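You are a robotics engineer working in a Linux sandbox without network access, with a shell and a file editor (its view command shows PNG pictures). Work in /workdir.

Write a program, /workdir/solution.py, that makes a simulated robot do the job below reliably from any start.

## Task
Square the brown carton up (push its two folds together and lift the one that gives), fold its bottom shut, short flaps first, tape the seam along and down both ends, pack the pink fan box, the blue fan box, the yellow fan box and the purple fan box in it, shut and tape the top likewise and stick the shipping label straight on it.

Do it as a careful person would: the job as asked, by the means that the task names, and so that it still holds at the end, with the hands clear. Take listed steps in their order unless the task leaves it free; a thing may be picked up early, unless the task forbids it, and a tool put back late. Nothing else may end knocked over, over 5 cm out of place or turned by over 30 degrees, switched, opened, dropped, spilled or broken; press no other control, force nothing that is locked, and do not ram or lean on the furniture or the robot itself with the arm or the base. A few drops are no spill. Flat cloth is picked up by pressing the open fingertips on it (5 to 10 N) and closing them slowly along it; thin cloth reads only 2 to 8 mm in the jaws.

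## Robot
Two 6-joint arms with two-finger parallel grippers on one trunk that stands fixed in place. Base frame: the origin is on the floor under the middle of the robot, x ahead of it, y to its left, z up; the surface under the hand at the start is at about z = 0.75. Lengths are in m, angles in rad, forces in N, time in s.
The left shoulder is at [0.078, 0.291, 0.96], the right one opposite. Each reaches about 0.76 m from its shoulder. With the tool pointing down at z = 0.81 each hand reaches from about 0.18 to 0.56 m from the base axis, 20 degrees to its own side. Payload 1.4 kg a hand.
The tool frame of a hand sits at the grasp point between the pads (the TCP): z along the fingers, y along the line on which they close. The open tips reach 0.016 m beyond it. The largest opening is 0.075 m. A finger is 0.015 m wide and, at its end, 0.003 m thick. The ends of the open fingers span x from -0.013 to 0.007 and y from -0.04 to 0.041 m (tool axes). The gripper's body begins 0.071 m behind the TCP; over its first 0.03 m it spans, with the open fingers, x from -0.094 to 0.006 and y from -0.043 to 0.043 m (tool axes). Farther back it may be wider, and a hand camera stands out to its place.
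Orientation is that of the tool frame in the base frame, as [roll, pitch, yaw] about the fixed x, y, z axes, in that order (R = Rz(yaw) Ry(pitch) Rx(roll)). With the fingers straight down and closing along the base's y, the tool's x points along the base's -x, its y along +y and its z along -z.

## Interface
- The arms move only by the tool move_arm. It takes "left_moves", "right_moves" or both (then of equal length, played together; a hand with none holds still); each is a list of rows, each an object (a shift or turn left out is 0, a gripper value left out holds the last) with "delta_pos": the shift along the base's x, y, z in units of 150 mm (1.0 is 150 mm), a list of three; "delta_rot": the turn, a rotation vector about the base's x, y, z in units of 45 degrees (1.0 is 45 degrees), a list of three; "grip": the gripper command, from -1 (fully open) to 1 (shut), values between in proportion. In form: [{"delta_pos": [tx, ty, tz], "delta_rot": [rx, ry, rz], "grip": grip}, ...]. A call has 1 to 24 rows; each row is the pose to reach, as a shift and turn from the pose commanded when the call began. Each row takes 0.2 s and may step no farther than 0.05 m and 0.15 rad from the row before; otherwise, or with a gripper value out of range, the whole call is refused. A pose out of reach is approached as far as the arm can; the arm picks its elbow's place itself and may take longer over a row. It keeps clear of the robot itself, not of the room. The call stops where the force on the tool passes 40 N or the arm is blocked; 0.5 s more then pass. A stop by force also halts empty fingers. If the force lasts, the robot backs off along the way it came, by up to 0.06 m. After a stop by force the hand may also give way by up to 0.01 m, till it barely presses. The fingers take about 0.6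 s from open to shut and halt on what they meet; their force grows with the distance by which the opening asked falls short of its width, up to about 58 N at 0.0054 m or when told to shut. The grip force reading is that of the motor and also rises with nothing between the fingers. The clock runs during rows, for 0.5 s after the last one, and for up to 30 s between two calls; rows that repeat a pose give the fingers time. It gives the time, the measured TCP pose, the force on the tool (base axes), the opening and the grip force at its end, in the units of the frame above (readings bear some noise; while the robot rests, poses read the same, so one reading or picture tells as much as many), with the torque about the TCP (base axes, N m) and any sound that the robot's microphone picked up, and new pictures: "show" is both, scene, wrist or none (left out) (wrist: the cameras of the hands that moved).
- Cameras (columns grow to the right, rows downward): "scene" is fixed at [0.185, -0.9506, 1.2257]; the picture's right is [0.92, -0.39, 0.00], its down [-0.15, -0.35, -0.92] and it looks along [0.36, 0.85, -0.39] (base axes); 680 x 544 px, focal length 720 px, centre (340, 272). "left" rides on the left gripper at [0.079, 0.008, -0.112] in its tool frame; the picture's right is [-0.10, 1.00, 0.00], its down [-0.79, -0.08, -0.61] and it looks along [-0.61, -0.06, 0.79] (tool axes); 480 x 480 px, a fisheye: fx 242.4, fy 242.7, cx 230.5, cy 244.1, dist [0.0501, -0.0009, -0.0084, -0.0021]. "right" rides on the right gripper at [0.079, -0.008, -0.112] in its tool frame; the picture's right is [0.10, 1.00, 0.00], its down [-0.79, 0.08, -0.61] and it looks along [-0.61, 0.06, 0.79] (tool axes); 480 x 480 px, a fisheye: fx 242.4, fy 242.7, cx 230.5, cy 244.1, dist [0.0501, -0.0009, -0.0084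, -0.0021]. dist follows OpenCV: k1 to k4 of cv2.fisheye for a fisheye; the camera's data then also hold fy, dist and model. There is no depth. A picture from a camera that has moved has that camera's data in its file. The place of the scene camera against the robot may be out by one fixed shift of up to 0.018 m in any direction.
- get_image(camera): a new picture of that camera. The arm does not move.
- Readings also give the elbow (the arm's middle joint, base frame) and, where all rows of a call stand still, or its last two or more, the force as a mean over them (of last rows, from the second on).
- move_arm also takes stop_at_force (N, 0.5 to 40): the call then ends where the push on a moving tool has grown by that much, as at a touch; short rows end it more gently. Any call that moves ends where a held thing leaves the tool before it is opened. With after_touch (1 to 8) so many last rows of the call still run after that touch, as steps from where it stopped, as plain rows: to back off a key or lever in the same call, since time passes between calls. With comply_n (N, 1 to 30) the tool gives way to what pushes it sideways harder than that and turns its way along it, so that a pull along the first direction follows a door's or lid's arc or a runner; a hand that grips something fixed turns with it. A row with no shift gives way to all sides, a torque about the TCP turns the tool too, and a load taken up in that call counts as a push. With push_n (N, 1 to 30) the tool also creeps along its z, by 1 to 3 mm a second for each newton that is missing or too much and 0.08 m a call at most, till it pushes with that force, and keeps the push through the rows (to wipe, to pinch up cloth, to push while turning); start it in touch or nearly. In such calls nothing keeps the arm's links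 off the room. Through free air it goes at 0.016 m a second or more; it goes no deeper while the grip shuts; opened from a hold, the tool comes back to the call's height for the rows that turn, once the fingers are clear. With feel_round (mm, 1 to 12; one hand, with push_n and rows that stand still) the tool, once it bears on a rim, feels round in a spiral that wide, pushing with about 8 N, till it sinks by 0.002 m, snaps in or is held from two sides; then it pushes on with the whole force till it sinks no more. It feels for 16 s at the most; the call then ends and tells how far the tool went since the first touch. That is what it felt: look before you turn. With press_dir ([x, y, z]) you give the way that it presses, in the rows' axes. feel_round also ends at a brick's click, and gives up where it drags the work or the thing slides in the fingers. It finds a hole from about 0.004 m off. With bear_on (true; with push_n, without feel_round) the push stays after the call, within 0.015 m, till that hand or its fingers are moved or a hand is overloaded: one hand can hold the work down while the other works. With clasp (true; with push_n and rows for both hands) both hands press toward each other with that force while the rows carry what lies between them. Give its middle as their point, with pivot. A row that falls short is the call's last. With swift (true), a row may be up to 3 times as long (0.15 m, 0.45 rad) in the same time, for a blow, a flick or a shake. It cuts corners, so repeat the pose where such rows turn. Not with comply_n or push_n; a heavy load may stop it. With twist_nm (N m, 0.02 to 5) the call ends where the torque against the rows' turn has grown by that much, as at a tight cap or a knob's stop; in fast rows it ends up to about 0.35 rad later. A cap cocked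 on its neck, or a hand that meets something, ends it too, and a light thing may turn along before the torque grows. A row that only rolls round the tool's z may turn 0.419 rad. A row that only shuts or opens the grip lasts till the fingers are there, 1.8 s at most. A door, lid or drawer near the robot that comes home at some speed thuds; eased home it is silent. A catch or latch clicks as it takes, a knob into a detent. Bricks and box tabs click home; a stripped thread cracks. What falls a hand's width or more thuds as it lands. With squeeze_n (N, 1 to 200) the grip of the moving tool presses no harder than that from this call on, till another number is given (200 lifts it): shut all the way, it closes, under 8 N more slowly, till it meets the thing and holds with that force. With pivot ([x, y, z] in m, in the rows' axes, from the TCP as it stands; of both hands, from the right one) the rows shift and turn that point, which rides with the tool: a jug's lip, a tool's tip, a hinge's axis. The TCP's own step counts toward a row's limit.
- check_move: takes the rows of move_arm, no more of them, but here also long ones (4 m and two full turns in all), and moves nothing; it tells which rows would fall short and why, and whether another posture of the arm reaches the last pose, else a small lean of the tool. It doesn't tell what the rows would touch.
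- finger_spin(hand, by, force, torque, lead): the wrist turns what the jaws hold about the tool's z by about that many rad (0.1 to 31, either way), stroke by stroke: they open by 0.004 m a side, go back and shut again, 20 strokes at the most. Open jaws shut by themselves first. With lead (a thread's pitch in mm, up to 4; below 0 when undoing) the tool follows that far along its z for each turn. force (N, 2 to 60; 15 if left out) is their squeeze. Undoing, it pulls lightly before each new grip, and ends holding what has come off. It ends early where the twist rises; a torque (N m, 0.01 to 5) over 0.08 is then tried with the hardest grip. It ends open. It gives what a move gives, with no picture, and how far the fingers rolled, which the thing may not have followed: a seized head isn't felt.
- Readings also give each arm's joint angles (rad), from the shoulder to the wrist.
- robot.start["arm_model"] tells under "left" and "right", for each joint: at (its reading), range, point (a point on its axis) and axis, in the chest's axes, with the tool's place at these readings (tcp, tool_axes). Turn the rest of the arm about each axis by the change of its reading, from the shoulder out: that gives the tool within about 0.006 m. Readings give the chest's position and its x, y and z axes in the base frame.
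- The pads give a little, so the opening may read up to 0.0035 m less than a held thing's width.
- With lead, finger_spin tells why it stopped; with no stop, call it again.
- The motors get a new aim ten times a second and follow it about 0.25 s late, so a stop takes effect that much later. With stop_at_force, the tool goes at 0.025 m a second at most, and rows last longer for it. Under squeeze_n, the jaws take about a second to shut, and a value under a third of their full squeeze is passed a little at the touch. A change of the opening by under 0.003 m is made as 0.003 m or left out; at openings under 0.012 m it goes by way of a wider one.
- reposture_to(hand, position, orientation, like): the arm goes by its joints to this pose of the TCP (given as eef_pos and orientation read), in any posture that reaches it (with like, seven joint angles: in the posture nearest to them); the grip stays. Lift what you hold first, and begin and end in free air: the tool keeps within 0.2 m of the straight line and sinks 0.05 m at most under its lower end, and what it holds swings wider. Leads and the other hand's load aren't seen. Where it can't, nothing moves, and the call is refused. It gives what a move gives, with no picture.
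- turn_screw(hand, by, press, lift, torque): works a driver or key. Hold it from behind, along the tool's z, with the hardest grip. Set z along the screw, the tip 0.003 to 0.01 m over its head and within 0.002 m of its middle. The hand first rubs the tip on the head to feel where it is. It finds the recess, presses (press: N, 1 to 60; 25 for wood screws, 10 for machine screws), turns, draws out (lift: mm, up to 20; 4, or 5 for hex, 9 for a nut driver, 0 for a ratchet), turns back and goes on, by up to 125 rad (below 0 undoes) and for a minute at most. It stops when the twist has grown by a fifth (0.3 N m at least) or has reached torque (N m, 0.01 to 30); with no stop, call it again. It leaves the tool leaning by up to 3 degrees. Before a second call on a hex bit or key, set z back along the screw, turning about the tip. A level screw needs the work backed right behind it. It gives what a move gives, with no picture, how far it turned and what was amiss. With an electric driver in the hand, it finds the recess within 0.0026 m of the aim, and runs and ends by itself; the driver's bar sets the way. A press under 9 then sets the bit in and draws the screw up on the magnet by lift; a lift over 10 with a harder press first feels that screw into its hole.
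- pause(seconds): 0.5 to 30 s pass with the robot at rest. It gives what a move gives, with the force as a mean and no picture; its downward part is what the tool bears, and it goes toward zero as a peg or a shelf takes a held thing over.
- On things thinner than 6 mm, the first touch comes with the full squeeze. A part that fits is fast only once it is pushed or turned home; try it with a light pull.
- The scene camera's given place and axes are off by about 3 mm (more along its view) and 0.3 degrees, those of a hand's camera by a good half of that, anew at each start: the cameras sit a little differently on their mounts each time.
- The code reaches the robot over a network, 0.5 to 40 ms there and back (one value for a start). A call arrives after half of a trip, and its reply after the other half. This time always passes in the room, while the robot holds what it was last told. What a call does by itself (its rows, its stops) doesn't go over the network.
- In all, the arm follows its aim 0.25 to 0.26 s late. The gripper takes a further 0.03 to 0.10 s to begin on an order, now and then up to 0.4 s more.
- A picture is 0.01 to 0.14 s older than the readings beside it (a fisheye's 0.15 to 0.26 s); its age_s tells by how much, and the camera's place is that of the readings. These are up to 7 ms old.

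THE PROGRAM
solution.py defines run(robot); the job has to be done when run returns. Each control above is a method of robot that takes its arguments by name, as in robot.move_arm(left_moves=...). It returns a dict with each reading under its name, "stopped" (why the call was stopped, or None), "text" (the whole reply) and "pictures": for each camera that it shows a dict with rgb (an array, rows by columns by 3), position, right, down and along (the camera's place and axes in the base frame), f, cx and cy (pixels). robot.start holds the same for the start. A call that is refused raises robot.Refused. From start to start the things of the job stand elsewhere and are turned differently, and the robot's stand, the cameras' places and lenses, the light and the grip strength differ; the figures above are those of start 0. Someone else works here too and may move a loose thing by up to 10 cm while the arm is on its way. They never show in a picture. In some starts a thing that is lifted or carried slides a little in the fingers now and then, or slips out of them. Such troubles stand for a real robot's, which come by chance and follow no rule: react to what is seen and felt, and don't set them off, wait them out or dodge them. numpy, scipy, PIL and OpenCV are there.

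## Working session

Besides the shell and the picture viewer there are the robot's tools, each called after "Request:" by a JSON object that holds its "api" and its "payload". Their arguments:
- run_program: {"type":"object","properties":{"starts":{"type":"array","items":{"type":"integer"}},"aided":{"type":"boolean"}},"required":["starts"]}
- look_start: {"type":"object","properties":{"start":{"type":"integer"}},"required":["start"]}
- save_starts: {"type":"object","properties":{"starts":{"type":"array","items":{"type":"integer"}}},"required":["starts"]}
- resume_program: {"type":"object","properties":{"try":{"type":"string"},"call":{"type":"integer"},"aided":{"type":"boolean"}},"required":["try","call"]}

Start 0 reads:
t: 0.0
left_eef_pos: [0.298, 0.1545, 0.9687]
left_orientation: [3.138, 0.005, 3.142]
left_force: [0.5, -0.1, 0.1]
left_moment: [-0.01, 0.0, -0.02]
left_gripper_width: 0.0749
left_gripper_force: 0.0
left_joint angles: [0.48, 0.169, 0.0, 1.686, 1.283, 1.576, 0.48]
left_elbow: [0.1172, 0.27, 1.2202]
right_eef_pos: [0.3027, -0.1428, 0.9686]
right_orientation: [3.134, 0.004, 3.14]
right_force: [0.1, 0.1, 0.1]
right_moment: [-0.01, 0.02, 0.0]
right_gripper_width: 0.0749
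right_gripper_force: 0.1
right_joint angles: [0.499, 0.204, 0.0, 1.646, 1.286, 1.566, 0.501]
right_elbow: [0.124, -0.2651, 1.2189]
chest position: [0.0001, 0.0001, 0.96]
chest axes: [[1.0, 0.0, 0.0], [0.0, 1.0, 0.0], [0.0, 0.0, 1.0]]
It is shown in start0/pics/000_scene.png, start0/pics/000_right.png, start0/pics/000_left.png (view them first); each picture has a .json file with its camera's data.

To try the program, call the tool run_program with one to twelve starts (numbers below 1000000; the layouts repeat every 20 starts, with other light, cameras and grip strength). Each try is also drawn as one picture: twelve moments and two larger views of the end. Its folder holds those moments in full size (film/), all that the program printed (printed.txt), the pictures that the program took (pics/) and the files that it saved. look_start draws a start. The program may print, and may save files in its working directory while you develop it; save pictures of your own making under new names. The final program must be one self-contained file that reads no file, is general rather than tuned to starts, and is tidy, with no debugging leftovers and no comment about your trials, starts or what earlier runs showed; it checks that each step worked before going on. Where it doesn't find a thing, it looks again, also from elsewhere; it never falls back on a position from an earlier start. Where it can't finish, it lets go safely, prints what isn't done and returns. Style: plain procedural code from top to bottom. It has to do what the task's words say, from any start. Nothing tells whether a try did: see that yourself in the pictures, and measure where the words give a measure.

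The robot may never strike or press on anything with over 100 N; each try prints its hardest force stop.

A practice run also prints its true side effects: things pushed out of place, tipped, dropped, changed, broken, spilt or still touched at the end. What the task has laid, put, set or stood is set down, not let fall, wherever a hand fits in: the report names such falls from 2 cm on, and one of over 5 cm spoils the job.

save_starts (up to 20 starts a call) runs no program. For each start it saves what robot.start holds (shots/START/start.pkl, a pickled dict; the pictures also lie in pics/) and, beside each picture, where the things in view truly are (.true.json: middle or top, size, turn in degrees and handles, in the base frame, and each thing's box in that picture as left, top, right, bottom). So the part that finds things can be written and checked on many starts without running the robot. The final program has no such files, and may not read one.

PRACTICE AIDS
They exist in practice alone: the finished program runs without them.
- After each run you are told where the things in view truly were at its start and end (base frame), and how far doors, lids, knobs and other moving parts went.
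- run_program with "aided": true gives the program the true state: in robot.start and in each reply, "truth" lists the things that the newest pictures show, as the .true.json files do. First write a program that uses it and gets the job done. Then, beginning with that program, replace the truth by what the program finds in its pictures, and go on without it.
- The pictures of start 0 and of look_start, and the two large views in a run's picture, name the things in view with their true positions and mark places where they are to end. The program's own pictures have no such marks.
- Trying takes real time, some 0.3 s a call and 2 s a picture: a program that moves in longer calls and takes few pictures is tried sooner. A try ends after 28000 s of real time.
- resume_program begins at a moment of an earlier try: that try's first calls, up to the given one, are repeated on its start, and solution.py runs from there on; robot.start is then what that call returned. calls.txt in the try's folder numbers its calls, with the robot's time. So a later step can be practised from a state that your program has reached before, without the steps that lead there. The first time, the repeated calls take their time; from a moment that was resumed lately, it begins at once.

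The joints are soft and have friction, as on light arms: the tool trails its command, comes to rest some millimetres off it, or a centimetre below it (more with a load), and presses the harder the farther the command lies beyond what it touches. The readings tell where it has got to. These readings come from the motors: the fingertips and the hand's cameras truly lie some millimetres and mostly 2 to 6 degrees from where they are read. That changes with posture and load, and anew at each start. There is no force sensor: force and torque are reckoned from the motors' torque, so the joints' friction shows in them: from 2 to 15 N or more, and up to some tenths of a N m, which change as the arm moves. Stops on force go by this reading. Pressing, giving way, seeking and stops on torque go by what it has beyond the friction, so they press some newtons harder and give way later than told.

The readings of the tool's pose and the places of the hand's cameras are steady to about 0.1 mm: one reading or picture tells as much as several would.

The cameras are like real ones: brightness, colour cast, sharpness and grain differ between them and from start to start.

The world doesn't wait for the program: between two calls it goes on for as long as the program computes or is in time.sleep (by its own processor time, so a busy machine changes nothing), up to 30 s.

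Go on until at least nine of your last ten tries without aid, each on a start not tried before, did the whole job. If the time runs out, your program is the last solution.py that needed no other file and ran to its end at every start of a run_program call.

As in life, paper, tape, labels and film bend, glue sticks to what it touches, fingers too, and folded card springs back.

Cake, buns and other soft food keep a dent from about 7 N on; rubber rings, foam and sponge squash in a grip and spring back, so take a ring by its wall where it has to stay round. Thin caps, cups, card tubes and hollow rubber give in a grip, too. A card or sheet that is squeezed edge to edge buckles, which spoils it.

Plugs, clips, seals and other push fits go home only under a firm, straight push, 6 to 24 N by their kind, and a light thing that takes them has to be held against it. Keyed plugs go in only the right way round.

```bash
cd /workdir; ls -laR . | head -50; nproc; free -g; python3 --version
```

```text
.:
total 16
drwxr-xr-x  4 agent agent 4096 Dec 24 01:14 .
drwxr-xr-x 22 root  root  4096 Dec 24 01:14 ..
drwxr-xr-x  2 agent agent 4096 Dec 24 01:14 pics
drwxr-xr-x  3 agent agent 4096 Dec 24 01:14 start0

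./pics:
total 8
drwxr-xr-x 2 agent agent 4096 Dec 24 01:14 .
drwxr-xr-x 4 agent agent 4096 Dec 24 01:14 ..

./start0:
total 12
drwxr-xr-x 3 agent agent 4096 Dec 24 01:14 .
drwxr-xr-x 4 agent agent 4096 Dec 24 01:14 ..
drwxr-xr-x 2 agent agent 4096 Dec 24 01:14 pics

./start0/pics:
total 1144
drwxr-xr-x 2 agent agent   4096 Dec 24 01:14 .
drwxr-xr-x 3 agent agent   4096 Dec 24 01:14 ..
-rw-r--r-- 1 agent agent    274 Jan  1  1970 000_left.json
-rw-r--r-- 1 agent agent 297913 Jan  1  1970 000_left.png
-rw-r--r-- 1 agent agent    275 Jan  1  1970 000_right.json
-rw-r--r-- 1 agent agent 286844 Jan  1  1970 000_right.png
-rw-r--r-- 1 agent agent    198 Jan  1  1970 000_scene.json
-rw-r--r-- 1 agent agent 561103 Jan  1  1970 000_scene.png
2
               total        used        free      shared  buff/cache   available
Mem:               3           0           3           0           0           3
Swap:              0           0           0
Python 3.13.15
```

View /workdir/start0/pics/000_scene.png

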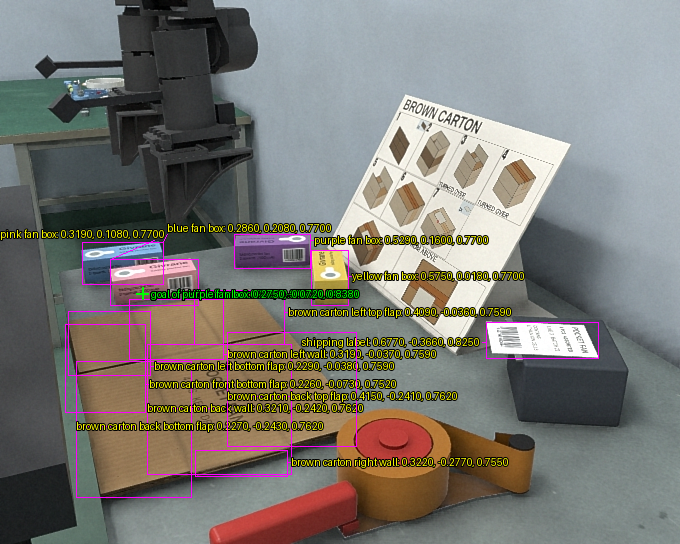

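View /workdir/start0/pics/000_left.png

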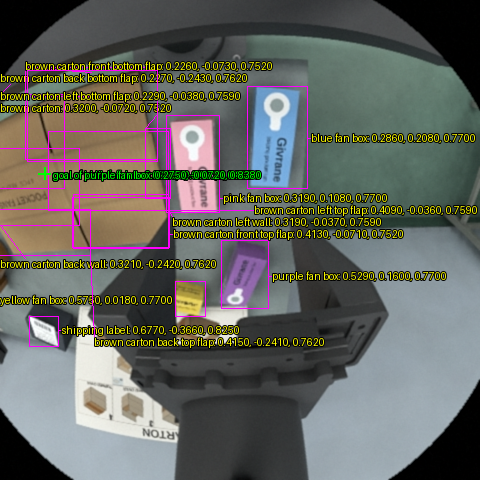

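View /workdir/start0/pics/000_right.png

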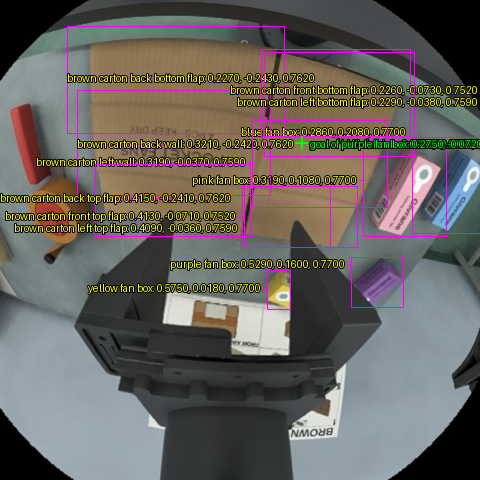

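Request:
{"api": "save_starts", "payload": {"starts": [0,1,2,3,4,5,6,7,8,9,10,11,12,13,14,15,16,17,18,19]}}

```text
shots/0: start.pkl, pics/000_scene.true.json, pics/000_right.true.json, pics/000_left.true.json
shots/1: start.pkl, pics/000_scene.true.json, pics/000_right.true.json, pics/000_left.true.json
shots/2: start.pkl, pics/000_scene.true.json, pics/000_right.true.json, pics/000_left.true.json
shots/3: start.pkl, pics/000_scene.true.json, pics/000_right.true.json, pics/000_left.true.json
shots/4: start.pkl, pics/000_scene.true.json, pics/000_right.true.json, pics/000_left.true.json
shots/5: start.pkl, pics/000_scene.true.json, pics/000_right.true.json, pics/000_left.true.json
shots/6: start.pkl, pics/000_scene.true.json, pics/000_right.true.json, pics/000_left.true.json
shots/7: start.pkl, pics/000_scene.true.json, pics/000_right.true.json, pics/000_left.true.json
shots/8: start.pkl, pics/000_scene.true.json, pics/000_right.true.json, pics/000_left.true.json
shots/9: start.pkl, pics/000_scene.true.json, pics/000_right.true.json, pics/000_left.true.json
shots/10: start.pkl, pics/000_scene.true.json, pics/000_right.true.json, pics/000_left.true.json
shots/11: start.pkl, pics/000_scene.true.json, pics/000_right.true.json, pics/000_left.true.json
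shots/12: start.pkl, pics/000_scene.true.json, pics/000_right.true.json, pics/000_left.true.json
shots/13: start.pkl, pics/000_scene.true.json, pics/000_right.true.json, pics/000_left.true.json
shots/14: start.pkl, pics/000_scene.true.json, pics/000_right.true.json, pics/000_left.true.json
shots/15: start.pkl, pics/000_scene.true.json, pics/000_right.true.json, pics/000_left.true.json
shots/16: start.pkl, pics/000_scene.true.json, pics/000_right.true.json, pics/000_left.true.json
shots/17: start.pkl, pics/000_scene.true.json, pics/000_right.true.json, pics/000_left.true.json
shots/18: start.pkl, pics/000_scene.true.json, pics/000_right.true.json, pics/000_left.true.json
shots/19: start.pkl, pics/000_scene.true.json, pics/000_right.true.json, pics/000_left.true.json
```

```bash
cd /workdir; cat start0/pics/*.json; pip list 2>/dev/null
```

```text
{"position": [0.218, 0.1614, 1.0797], "right": [0.0984, 0.9952, 0.0034], "down": [0.7834, -0.0796, 0.6165], "along": [0.6137, -0.058, -0.7874], "f": 242.4, "cx": 230.5, "cy": 244.1, "fy": 242.7, "dist": [0.0501, -0.0009, -0.0084, -0.0021], "model": "fisheye", "age_s": 0.17}{"position": [0.2238, -0.1508, 1.081], "right": [-0.094, 0.9955, 0.0069], "down": [0.7855, 0.0699, 0.6149], "along": [0.6117, 0.0633, -0.7886], "f": 242.4, "cx": 230.5, "cy": 244.1, "fy": 242.7, "dist": [0.0501, -0.0009, -0.0084, -0.0021], "model": "fisheye", "age_s": 0.192}{"position": [0.185, -0.9506, 1.2257], "right": [0.9194, -0.3934, 0.0], "down": [-0.1518, -0.3548, -0.9225], "along": [0.3629, 0.8481, -0.3859], "f": 719.6, "cx": 340.0, "cy": 272.0, "age_s": 0.052}
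```

```bash
cd /workdir; ls shots/0/pics; python3 -c "
import json
d=json.load(open('shots/0/pics/000_scene.true.json'))
print(type(d))
for x in (d if isinstance(d,list) else d.items()): print(x)
"; python3 -c "
import pickle
d=pickle.load(open('shots/0/start.pkl','rb'))
for k,v in d.items():
    if k=='pictures':
        for c,p in v.items(): print(c,{a:(b if a!='rgb' else b.shape) for a,b in p.items()})
    else: print(k,':',v)
"; python3 -c "
import numpy,scipy,cv2,PIL;print(numpy.__version__,scipy.__version__,cv2.__version__,PIL.__version__)
import pkgutil;print(sorted(m.name for m in pkgutil.iter_modules() if 'site-packages' in str(m.module_finder)))"
```

```text
000_left.json
000_left.png
000_left.true.json
000_right.json
000_right.png
000_right.true.json
000_scene.json
000_scene.png
000_scene.true.json
<class 'dict'>
('time_s', 0.0)
('things', [{'name': 'brown carton', 'centre': [0.32, -0.072, 0.752], 'size': [0.24, 0.101, 0.004], 'yaw': -89.0, 'tilt': 0, 'foot_top_z': [0.75, 0.753]}, {'name': 'pink fan box', 'centre': [0.319, 0.108, 0.77], 'size': [0.125, 0.05, 0.04], 'yaw': -3.0, 'tilt': 0, 'foot_top_z': [0.75, 0.79], 'box': [110, 259, 198, 305]}, {'name': 'brown carton inside', 'top': [0.275, -0.072, 0.838], 'size': [0.228, 0.158], 'yaw': -89.0}, {'name': 'blue fan box', 'centre': [0.286, 0.208, 0.77], 'size': [0.125, 0.05, 0.04], 'yaw': -5.0, 'tilt': 0, 'foot_top_z': [0.75, 0.79], 'box': [82, 242, 163, 284]}, {'name': 'yellow fan box', 'centre': [0.575, 0.018, 0.77], 'size': [0.125, 0.05, 0.04], 'yaw': 71.0, 'tilt': 0, 'foot_top_z': [0.75, 0.79], 'box': [311, 250, 348, 305]}, {'name': 'purple fan box', 'centre': [0.529, 0.16, 0.77], 'size': [0.125, 0.05, 0.04], 'yaw': 161.0, 'tilt': 0, 'foot_top_z': [0.75, 0.79], 'box': [234, 234, 310, 268]}, {'name': 'shipping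 label', 'centre': [0.677, -0.366, 0.825], 'size': [0.076, 0.114, 0.0], 'yaw': -119.0, 'tilt': 0, 'foot_top_z': [0.824, 0.826], 'box': [486, 322, 598, 358]}, {'name': 'brown carton back wall', 'centre': [0.321, -0.242, 0.762], 'moves': 'turns', 'axis': [-1.0, -0.01, 0.0], 'pivot': [0.322, -0.362, 0.76], 'now': 178.0, 'shut_open': [90.0, 0.0], 'box': [147, 344, 291, 474]}, {'name': 'brown carton left wall', 'centre': [0.319, -0.037, 0.759], 'moves': 'turns', 'axis': [-1.0, -0.01, 0.0], 'pivot': [0.32, -0.122, 0.76], 'now': 2.0, 'shut_open': [90.0, 0.0], 'box': [129, 299, 223, 359]}, {'name': 'brown carton back bottom flap', 'centre': [0.227, -0.243, 0.762], 'handles': [[0.193, -0.282, 0.762]], 'moves': 'turns', 'axis': [0.01, -1.0, 0.0], 'pivot': [0.271, -0.242, 0.762], 'now': 0.0, 'shut_open': [90.0, 0.0], 'box': [76, 361, 191, 497]}, {'name': 'brown carton front bottom flap', 'centre': [0.226, -0.073, 0.752], 'handles': [[0.191, -0.034, 0.752]], 'moves': 'turns', 'axis': [-0.01, 1.0, 0.0], 'pivot': [0.269, -0.072, 0.752], 'now': 0.0, 'shut_open': [90.0, 0.0], 'box': [65, 324, 145, 412]}, {'name': 'brown carton left bottom flap', 'centre': [0.229, -0.038, 0.759], 'handles': [[0.195, -0.065, 0.76]], 'moves': 'turns', 'axis': [0.01, -1.0, 0.03], 'pivot': [0.272, -0.037, 0.759], 'now': 0.0, 'shut_open': [90.0, 0.0], 'box': [68, 311, 150, 375]}, {'name': 'brown carton right wall', 'centre': [0.322, -0.277, 0.755], 'moves': 'turns', 'axis': [-1.0, -0.01, 0.0], 'pivot': [0.321, -0.192, 0.753], 'now': 2.0, 'shut_open': [90.0, 0.0], 'box': [195, 450, 287, 476]}, {'name': 'brown carton back top flap', 'centre': [0.415, -0.241, 0.762], 'handles': [[0.45, -0.24, 0.762]], 'moves': 'turns', 'axis': [-0.01, 1.0, 0.0], 'pivot': [0.372, -0.241, 0.762], 'now': 0.0, 'shut_open': [90.0, 0.0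], 'box': [227, 332, 356, 446]}, {'name': 'brown carton front top flap', 'centre': [0.413, -0.071, 0.752], 'handles': [[0.448, -0.071, 0.752]], 'moves': 'turns', 'axis': [0.01, -1.0, 0.0], 'pivot': [0.37, -0.071, 0.752], 'now': 0.0, 'shut_open': [90.0, 0.0]}, {'name': 'brown carton left top flap', 'centre': [0.409, -0.036, 0.759], 'handles': [[0.444, -0.035, 0.759]], 'moves': 'turns', 'axis': [-0.01, 1.0, -0.03], 'pivot': [0.366, -0.036, 0.759], 'now': 0.0, 'shut_open': [90.0, 0.0], 'box': [194, 290, 284, 344]}])
stopped : None
text : t: 0.0
left_eef_pos: [0.298, 0.1545, 0.9687]
left_orientation: [3.138, 0.005, 3.142]
left_force: [0.5, -0.1, 0.1]
left_moment: [-0.01, 0.0, -0.02]
left_gripper_width: 0.0749
left_gripper_force: 0.0
left_joint angles: [0.48, 0.169, 0.0, 1.686, 1.283, 1.576, 0.48]
left_elbow: [0.1172, 0.27, 1.2202]
right_eef_pos: [0.3027, -0.1428, 0.9686]
right_orientation: [3.134, 0.004, 3.14]
right_force: [0.1, 0.1, 0.1]
right_moment: [-0.01, 0.02, 0.0]
right_gripper_width: 0.0749
right_gripper_force: 0.1
right_joint angles: [0.499, 0.204, 0.0, 1.646, 1.286, 1.566, 0.501]
right_elbow: [0.124, -0.2651, 1.2189]
chest position: [0.0001, 0.0001, 0.96]
chest axes: [[1.0, 0.0, 0.0], [0.0, 1.0, 0.0], [0.0, 0.0, 1.0]]
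t : 0.0
left_eef_pos : [0.298, 0.1545, 0.9687]
left_orientation : [3.138, 0.005, 3.142]
left_force : [0.5, -0.1, 0.1]
left_moment : [-0.01, 0.0, -0.02]
left_gripper_width : 0.0749
left_gripper_force : 0.0
left_joint angles : [0.48, 0.169, 0.0, 1.686, 1.283, 1.576, 0.48]
left_elbow : [0.1172, 0.27, 1.2202]
right_eef_pos : [0.3027, -0.1428, 0.9686]
right_orientation : [3.134, 0.004, 3.14]
right_force : [0.1, 0.1, 0.1]
right_moment : [-0.01, 0.02, 0.0]
right_gripper_width : 0.0749
right_gripper_force : 0.1
right_joint angles : [0.499, 0.204, 0.0, 1.646, 1.286, 1.566, 0.501]
right_elbow : [0.124, -0.2651, 1.2189]
chest position : [0.0001, 0.0001, 0.96]
chest axes : [[1.0, 0.0, 0.0], [0.0, 1.0, 0.0], [0.0, 0.0, 1.0]]
scene {'position': array([ 0.185 , -0.9506,  1.2257]), 'right': array([ 0.9194, -0.3934,  0.    ]), 'down': array([-0.1518, -0.3548, -0.9225]), 'along': array([ 0.3629,  0.8481, -0.3859]), 'f': 719.6, 'cx': 340.0, 'cy': 272.0, 'age_s': 0.052, 'rgb': (544, 680, 3)}
right {'position': array([ 0.2238, -0.1508,  1.081 ]), 'right': array([-0.094 ,  0.9955,  0.0069]), 'down': array([0.7855, 0.0699, 0.6149]), 'along': array([ 0.6117,  0.0633, -0.7886]), 'f': 242.4, 'cx': 230.5, 'cy': 244.1, 'fy': 242.7, 'dist': array([ 0.0501, -0.0009, -0.0084, -0.0021]), 'model': 'fisheye', 'age_s': 0.192, 'rgb': (480, 480, 3)}
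left {'position': array([0.218 , 0.1614, 1.0797]), 'right': array([0.0984, 0.9952, 0.0034]), 'down': array([ 0.7834, -0.0796,  0.6165]), 'along': array([ 0.6137, -0.058 , -0.7874]), 'f': 242.4, 'cx': 230.5, 'cy': 244.1, 'fy': 242.7, 'dist': array([ 0.0501, -0.0009, -0.0084, -0.0021]), 'model': 'fisheye', 'age_s': 0.17, 'rgb': (480, 480, 3)}
arm_model : {'left': {'at': [0.47944, 0.1693, 0.0, 1.68616, 1.28247, 1.57603, 0.47962], 'range': [[-2.58309, 3.01942], [-1.53589, 2.05949], [0.0, 0.0], [0.03491, 3.05433], [-1.53589, 1.53589], [0.03491, 3.10669], [-2.05949, 2.05949]], 'point': [[0.06, 0.3, -0.0409], [0.0777, 0.2908, 0.0], [0.0777, 0.2908, 0.0], [0.1172, 0.2702, 0.2602], [0.3408, 0.154, 0.249], [0.3761, 0.1357, 0.1752], [0.3412, 0.154, 0.1397]], 'axis': [[0.0, 0.0, -1.0], [0.4613, 0.8873, 0.0], [0.0, 0.0, 0.0], [0.4613, 0.8873, 0.0], [0.4613, 0.8873, 0.0], [0.8873, -0.4613, 0.0038], [-0.0058, -0.0029, 1.0]], 'slides': [False, False, False, False, False, False, False], 'tcp': [0.298, 0.1544, 0.0085], 'tool_axes': [[-1.0, -0.0002, -0.0058], [-0.0002, 1.0, 0.0029], [0.0058, 0.0029, -1.0]]}, 'right': {'at': [0.49882, 0.20351, 0.0, 1.64532, 1.28666, 1.56573, 0.50091], 'range': [[-2.58309, 3.01942], [-1.53589, 2.05949], [0.0, 0.0], [0.03491, 3.05433], [-1.53589, 1.53589], [0.03491, 3.10669], [-2.05949, 2.05949]], 'point': [[0.06, -0.3, -0.0409], [0.0776, -0.2904, 0.0], [0.0776, -0.2904, 0.0], [0.1244, -0.2649, 0.2586], [0.3458, -0.1443, 0.249], [0.3808, -0.1252, 0.1752], [0.3463, -0.1439, 0.1397]], 'axis': [[0.0, 0.0, 1.0], [-0.4784, 0.8782, 0.0], [0.0, 0.0, 0.0], [-0.4784, 0.8782, 0.0], [-0.4784, 0.8782, 0.0], [-0.8781, -0.4784, -0.006], [0.0029, 0.0073, -1.0]], 'slides': [False, False, False, False, False, False, False], 'tcp': [0.3026, -0.1428, 0.0086], 'tool_axes': [[-1.0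, 0.0022, -0.0029], [0.0022, 1.0, 0.0073], [0.0029, 0.0073, -1.0]]}}
2.3.5 1.16.1 4.12.0 12.3.0
['OpenGL', 'PIL', 'absl', 'etils', 'fsspec', 'glfw', 'importlib_resources', 'mujoco', 'numpy', 'scipy', 'typing_extensions', 'zipp']
```

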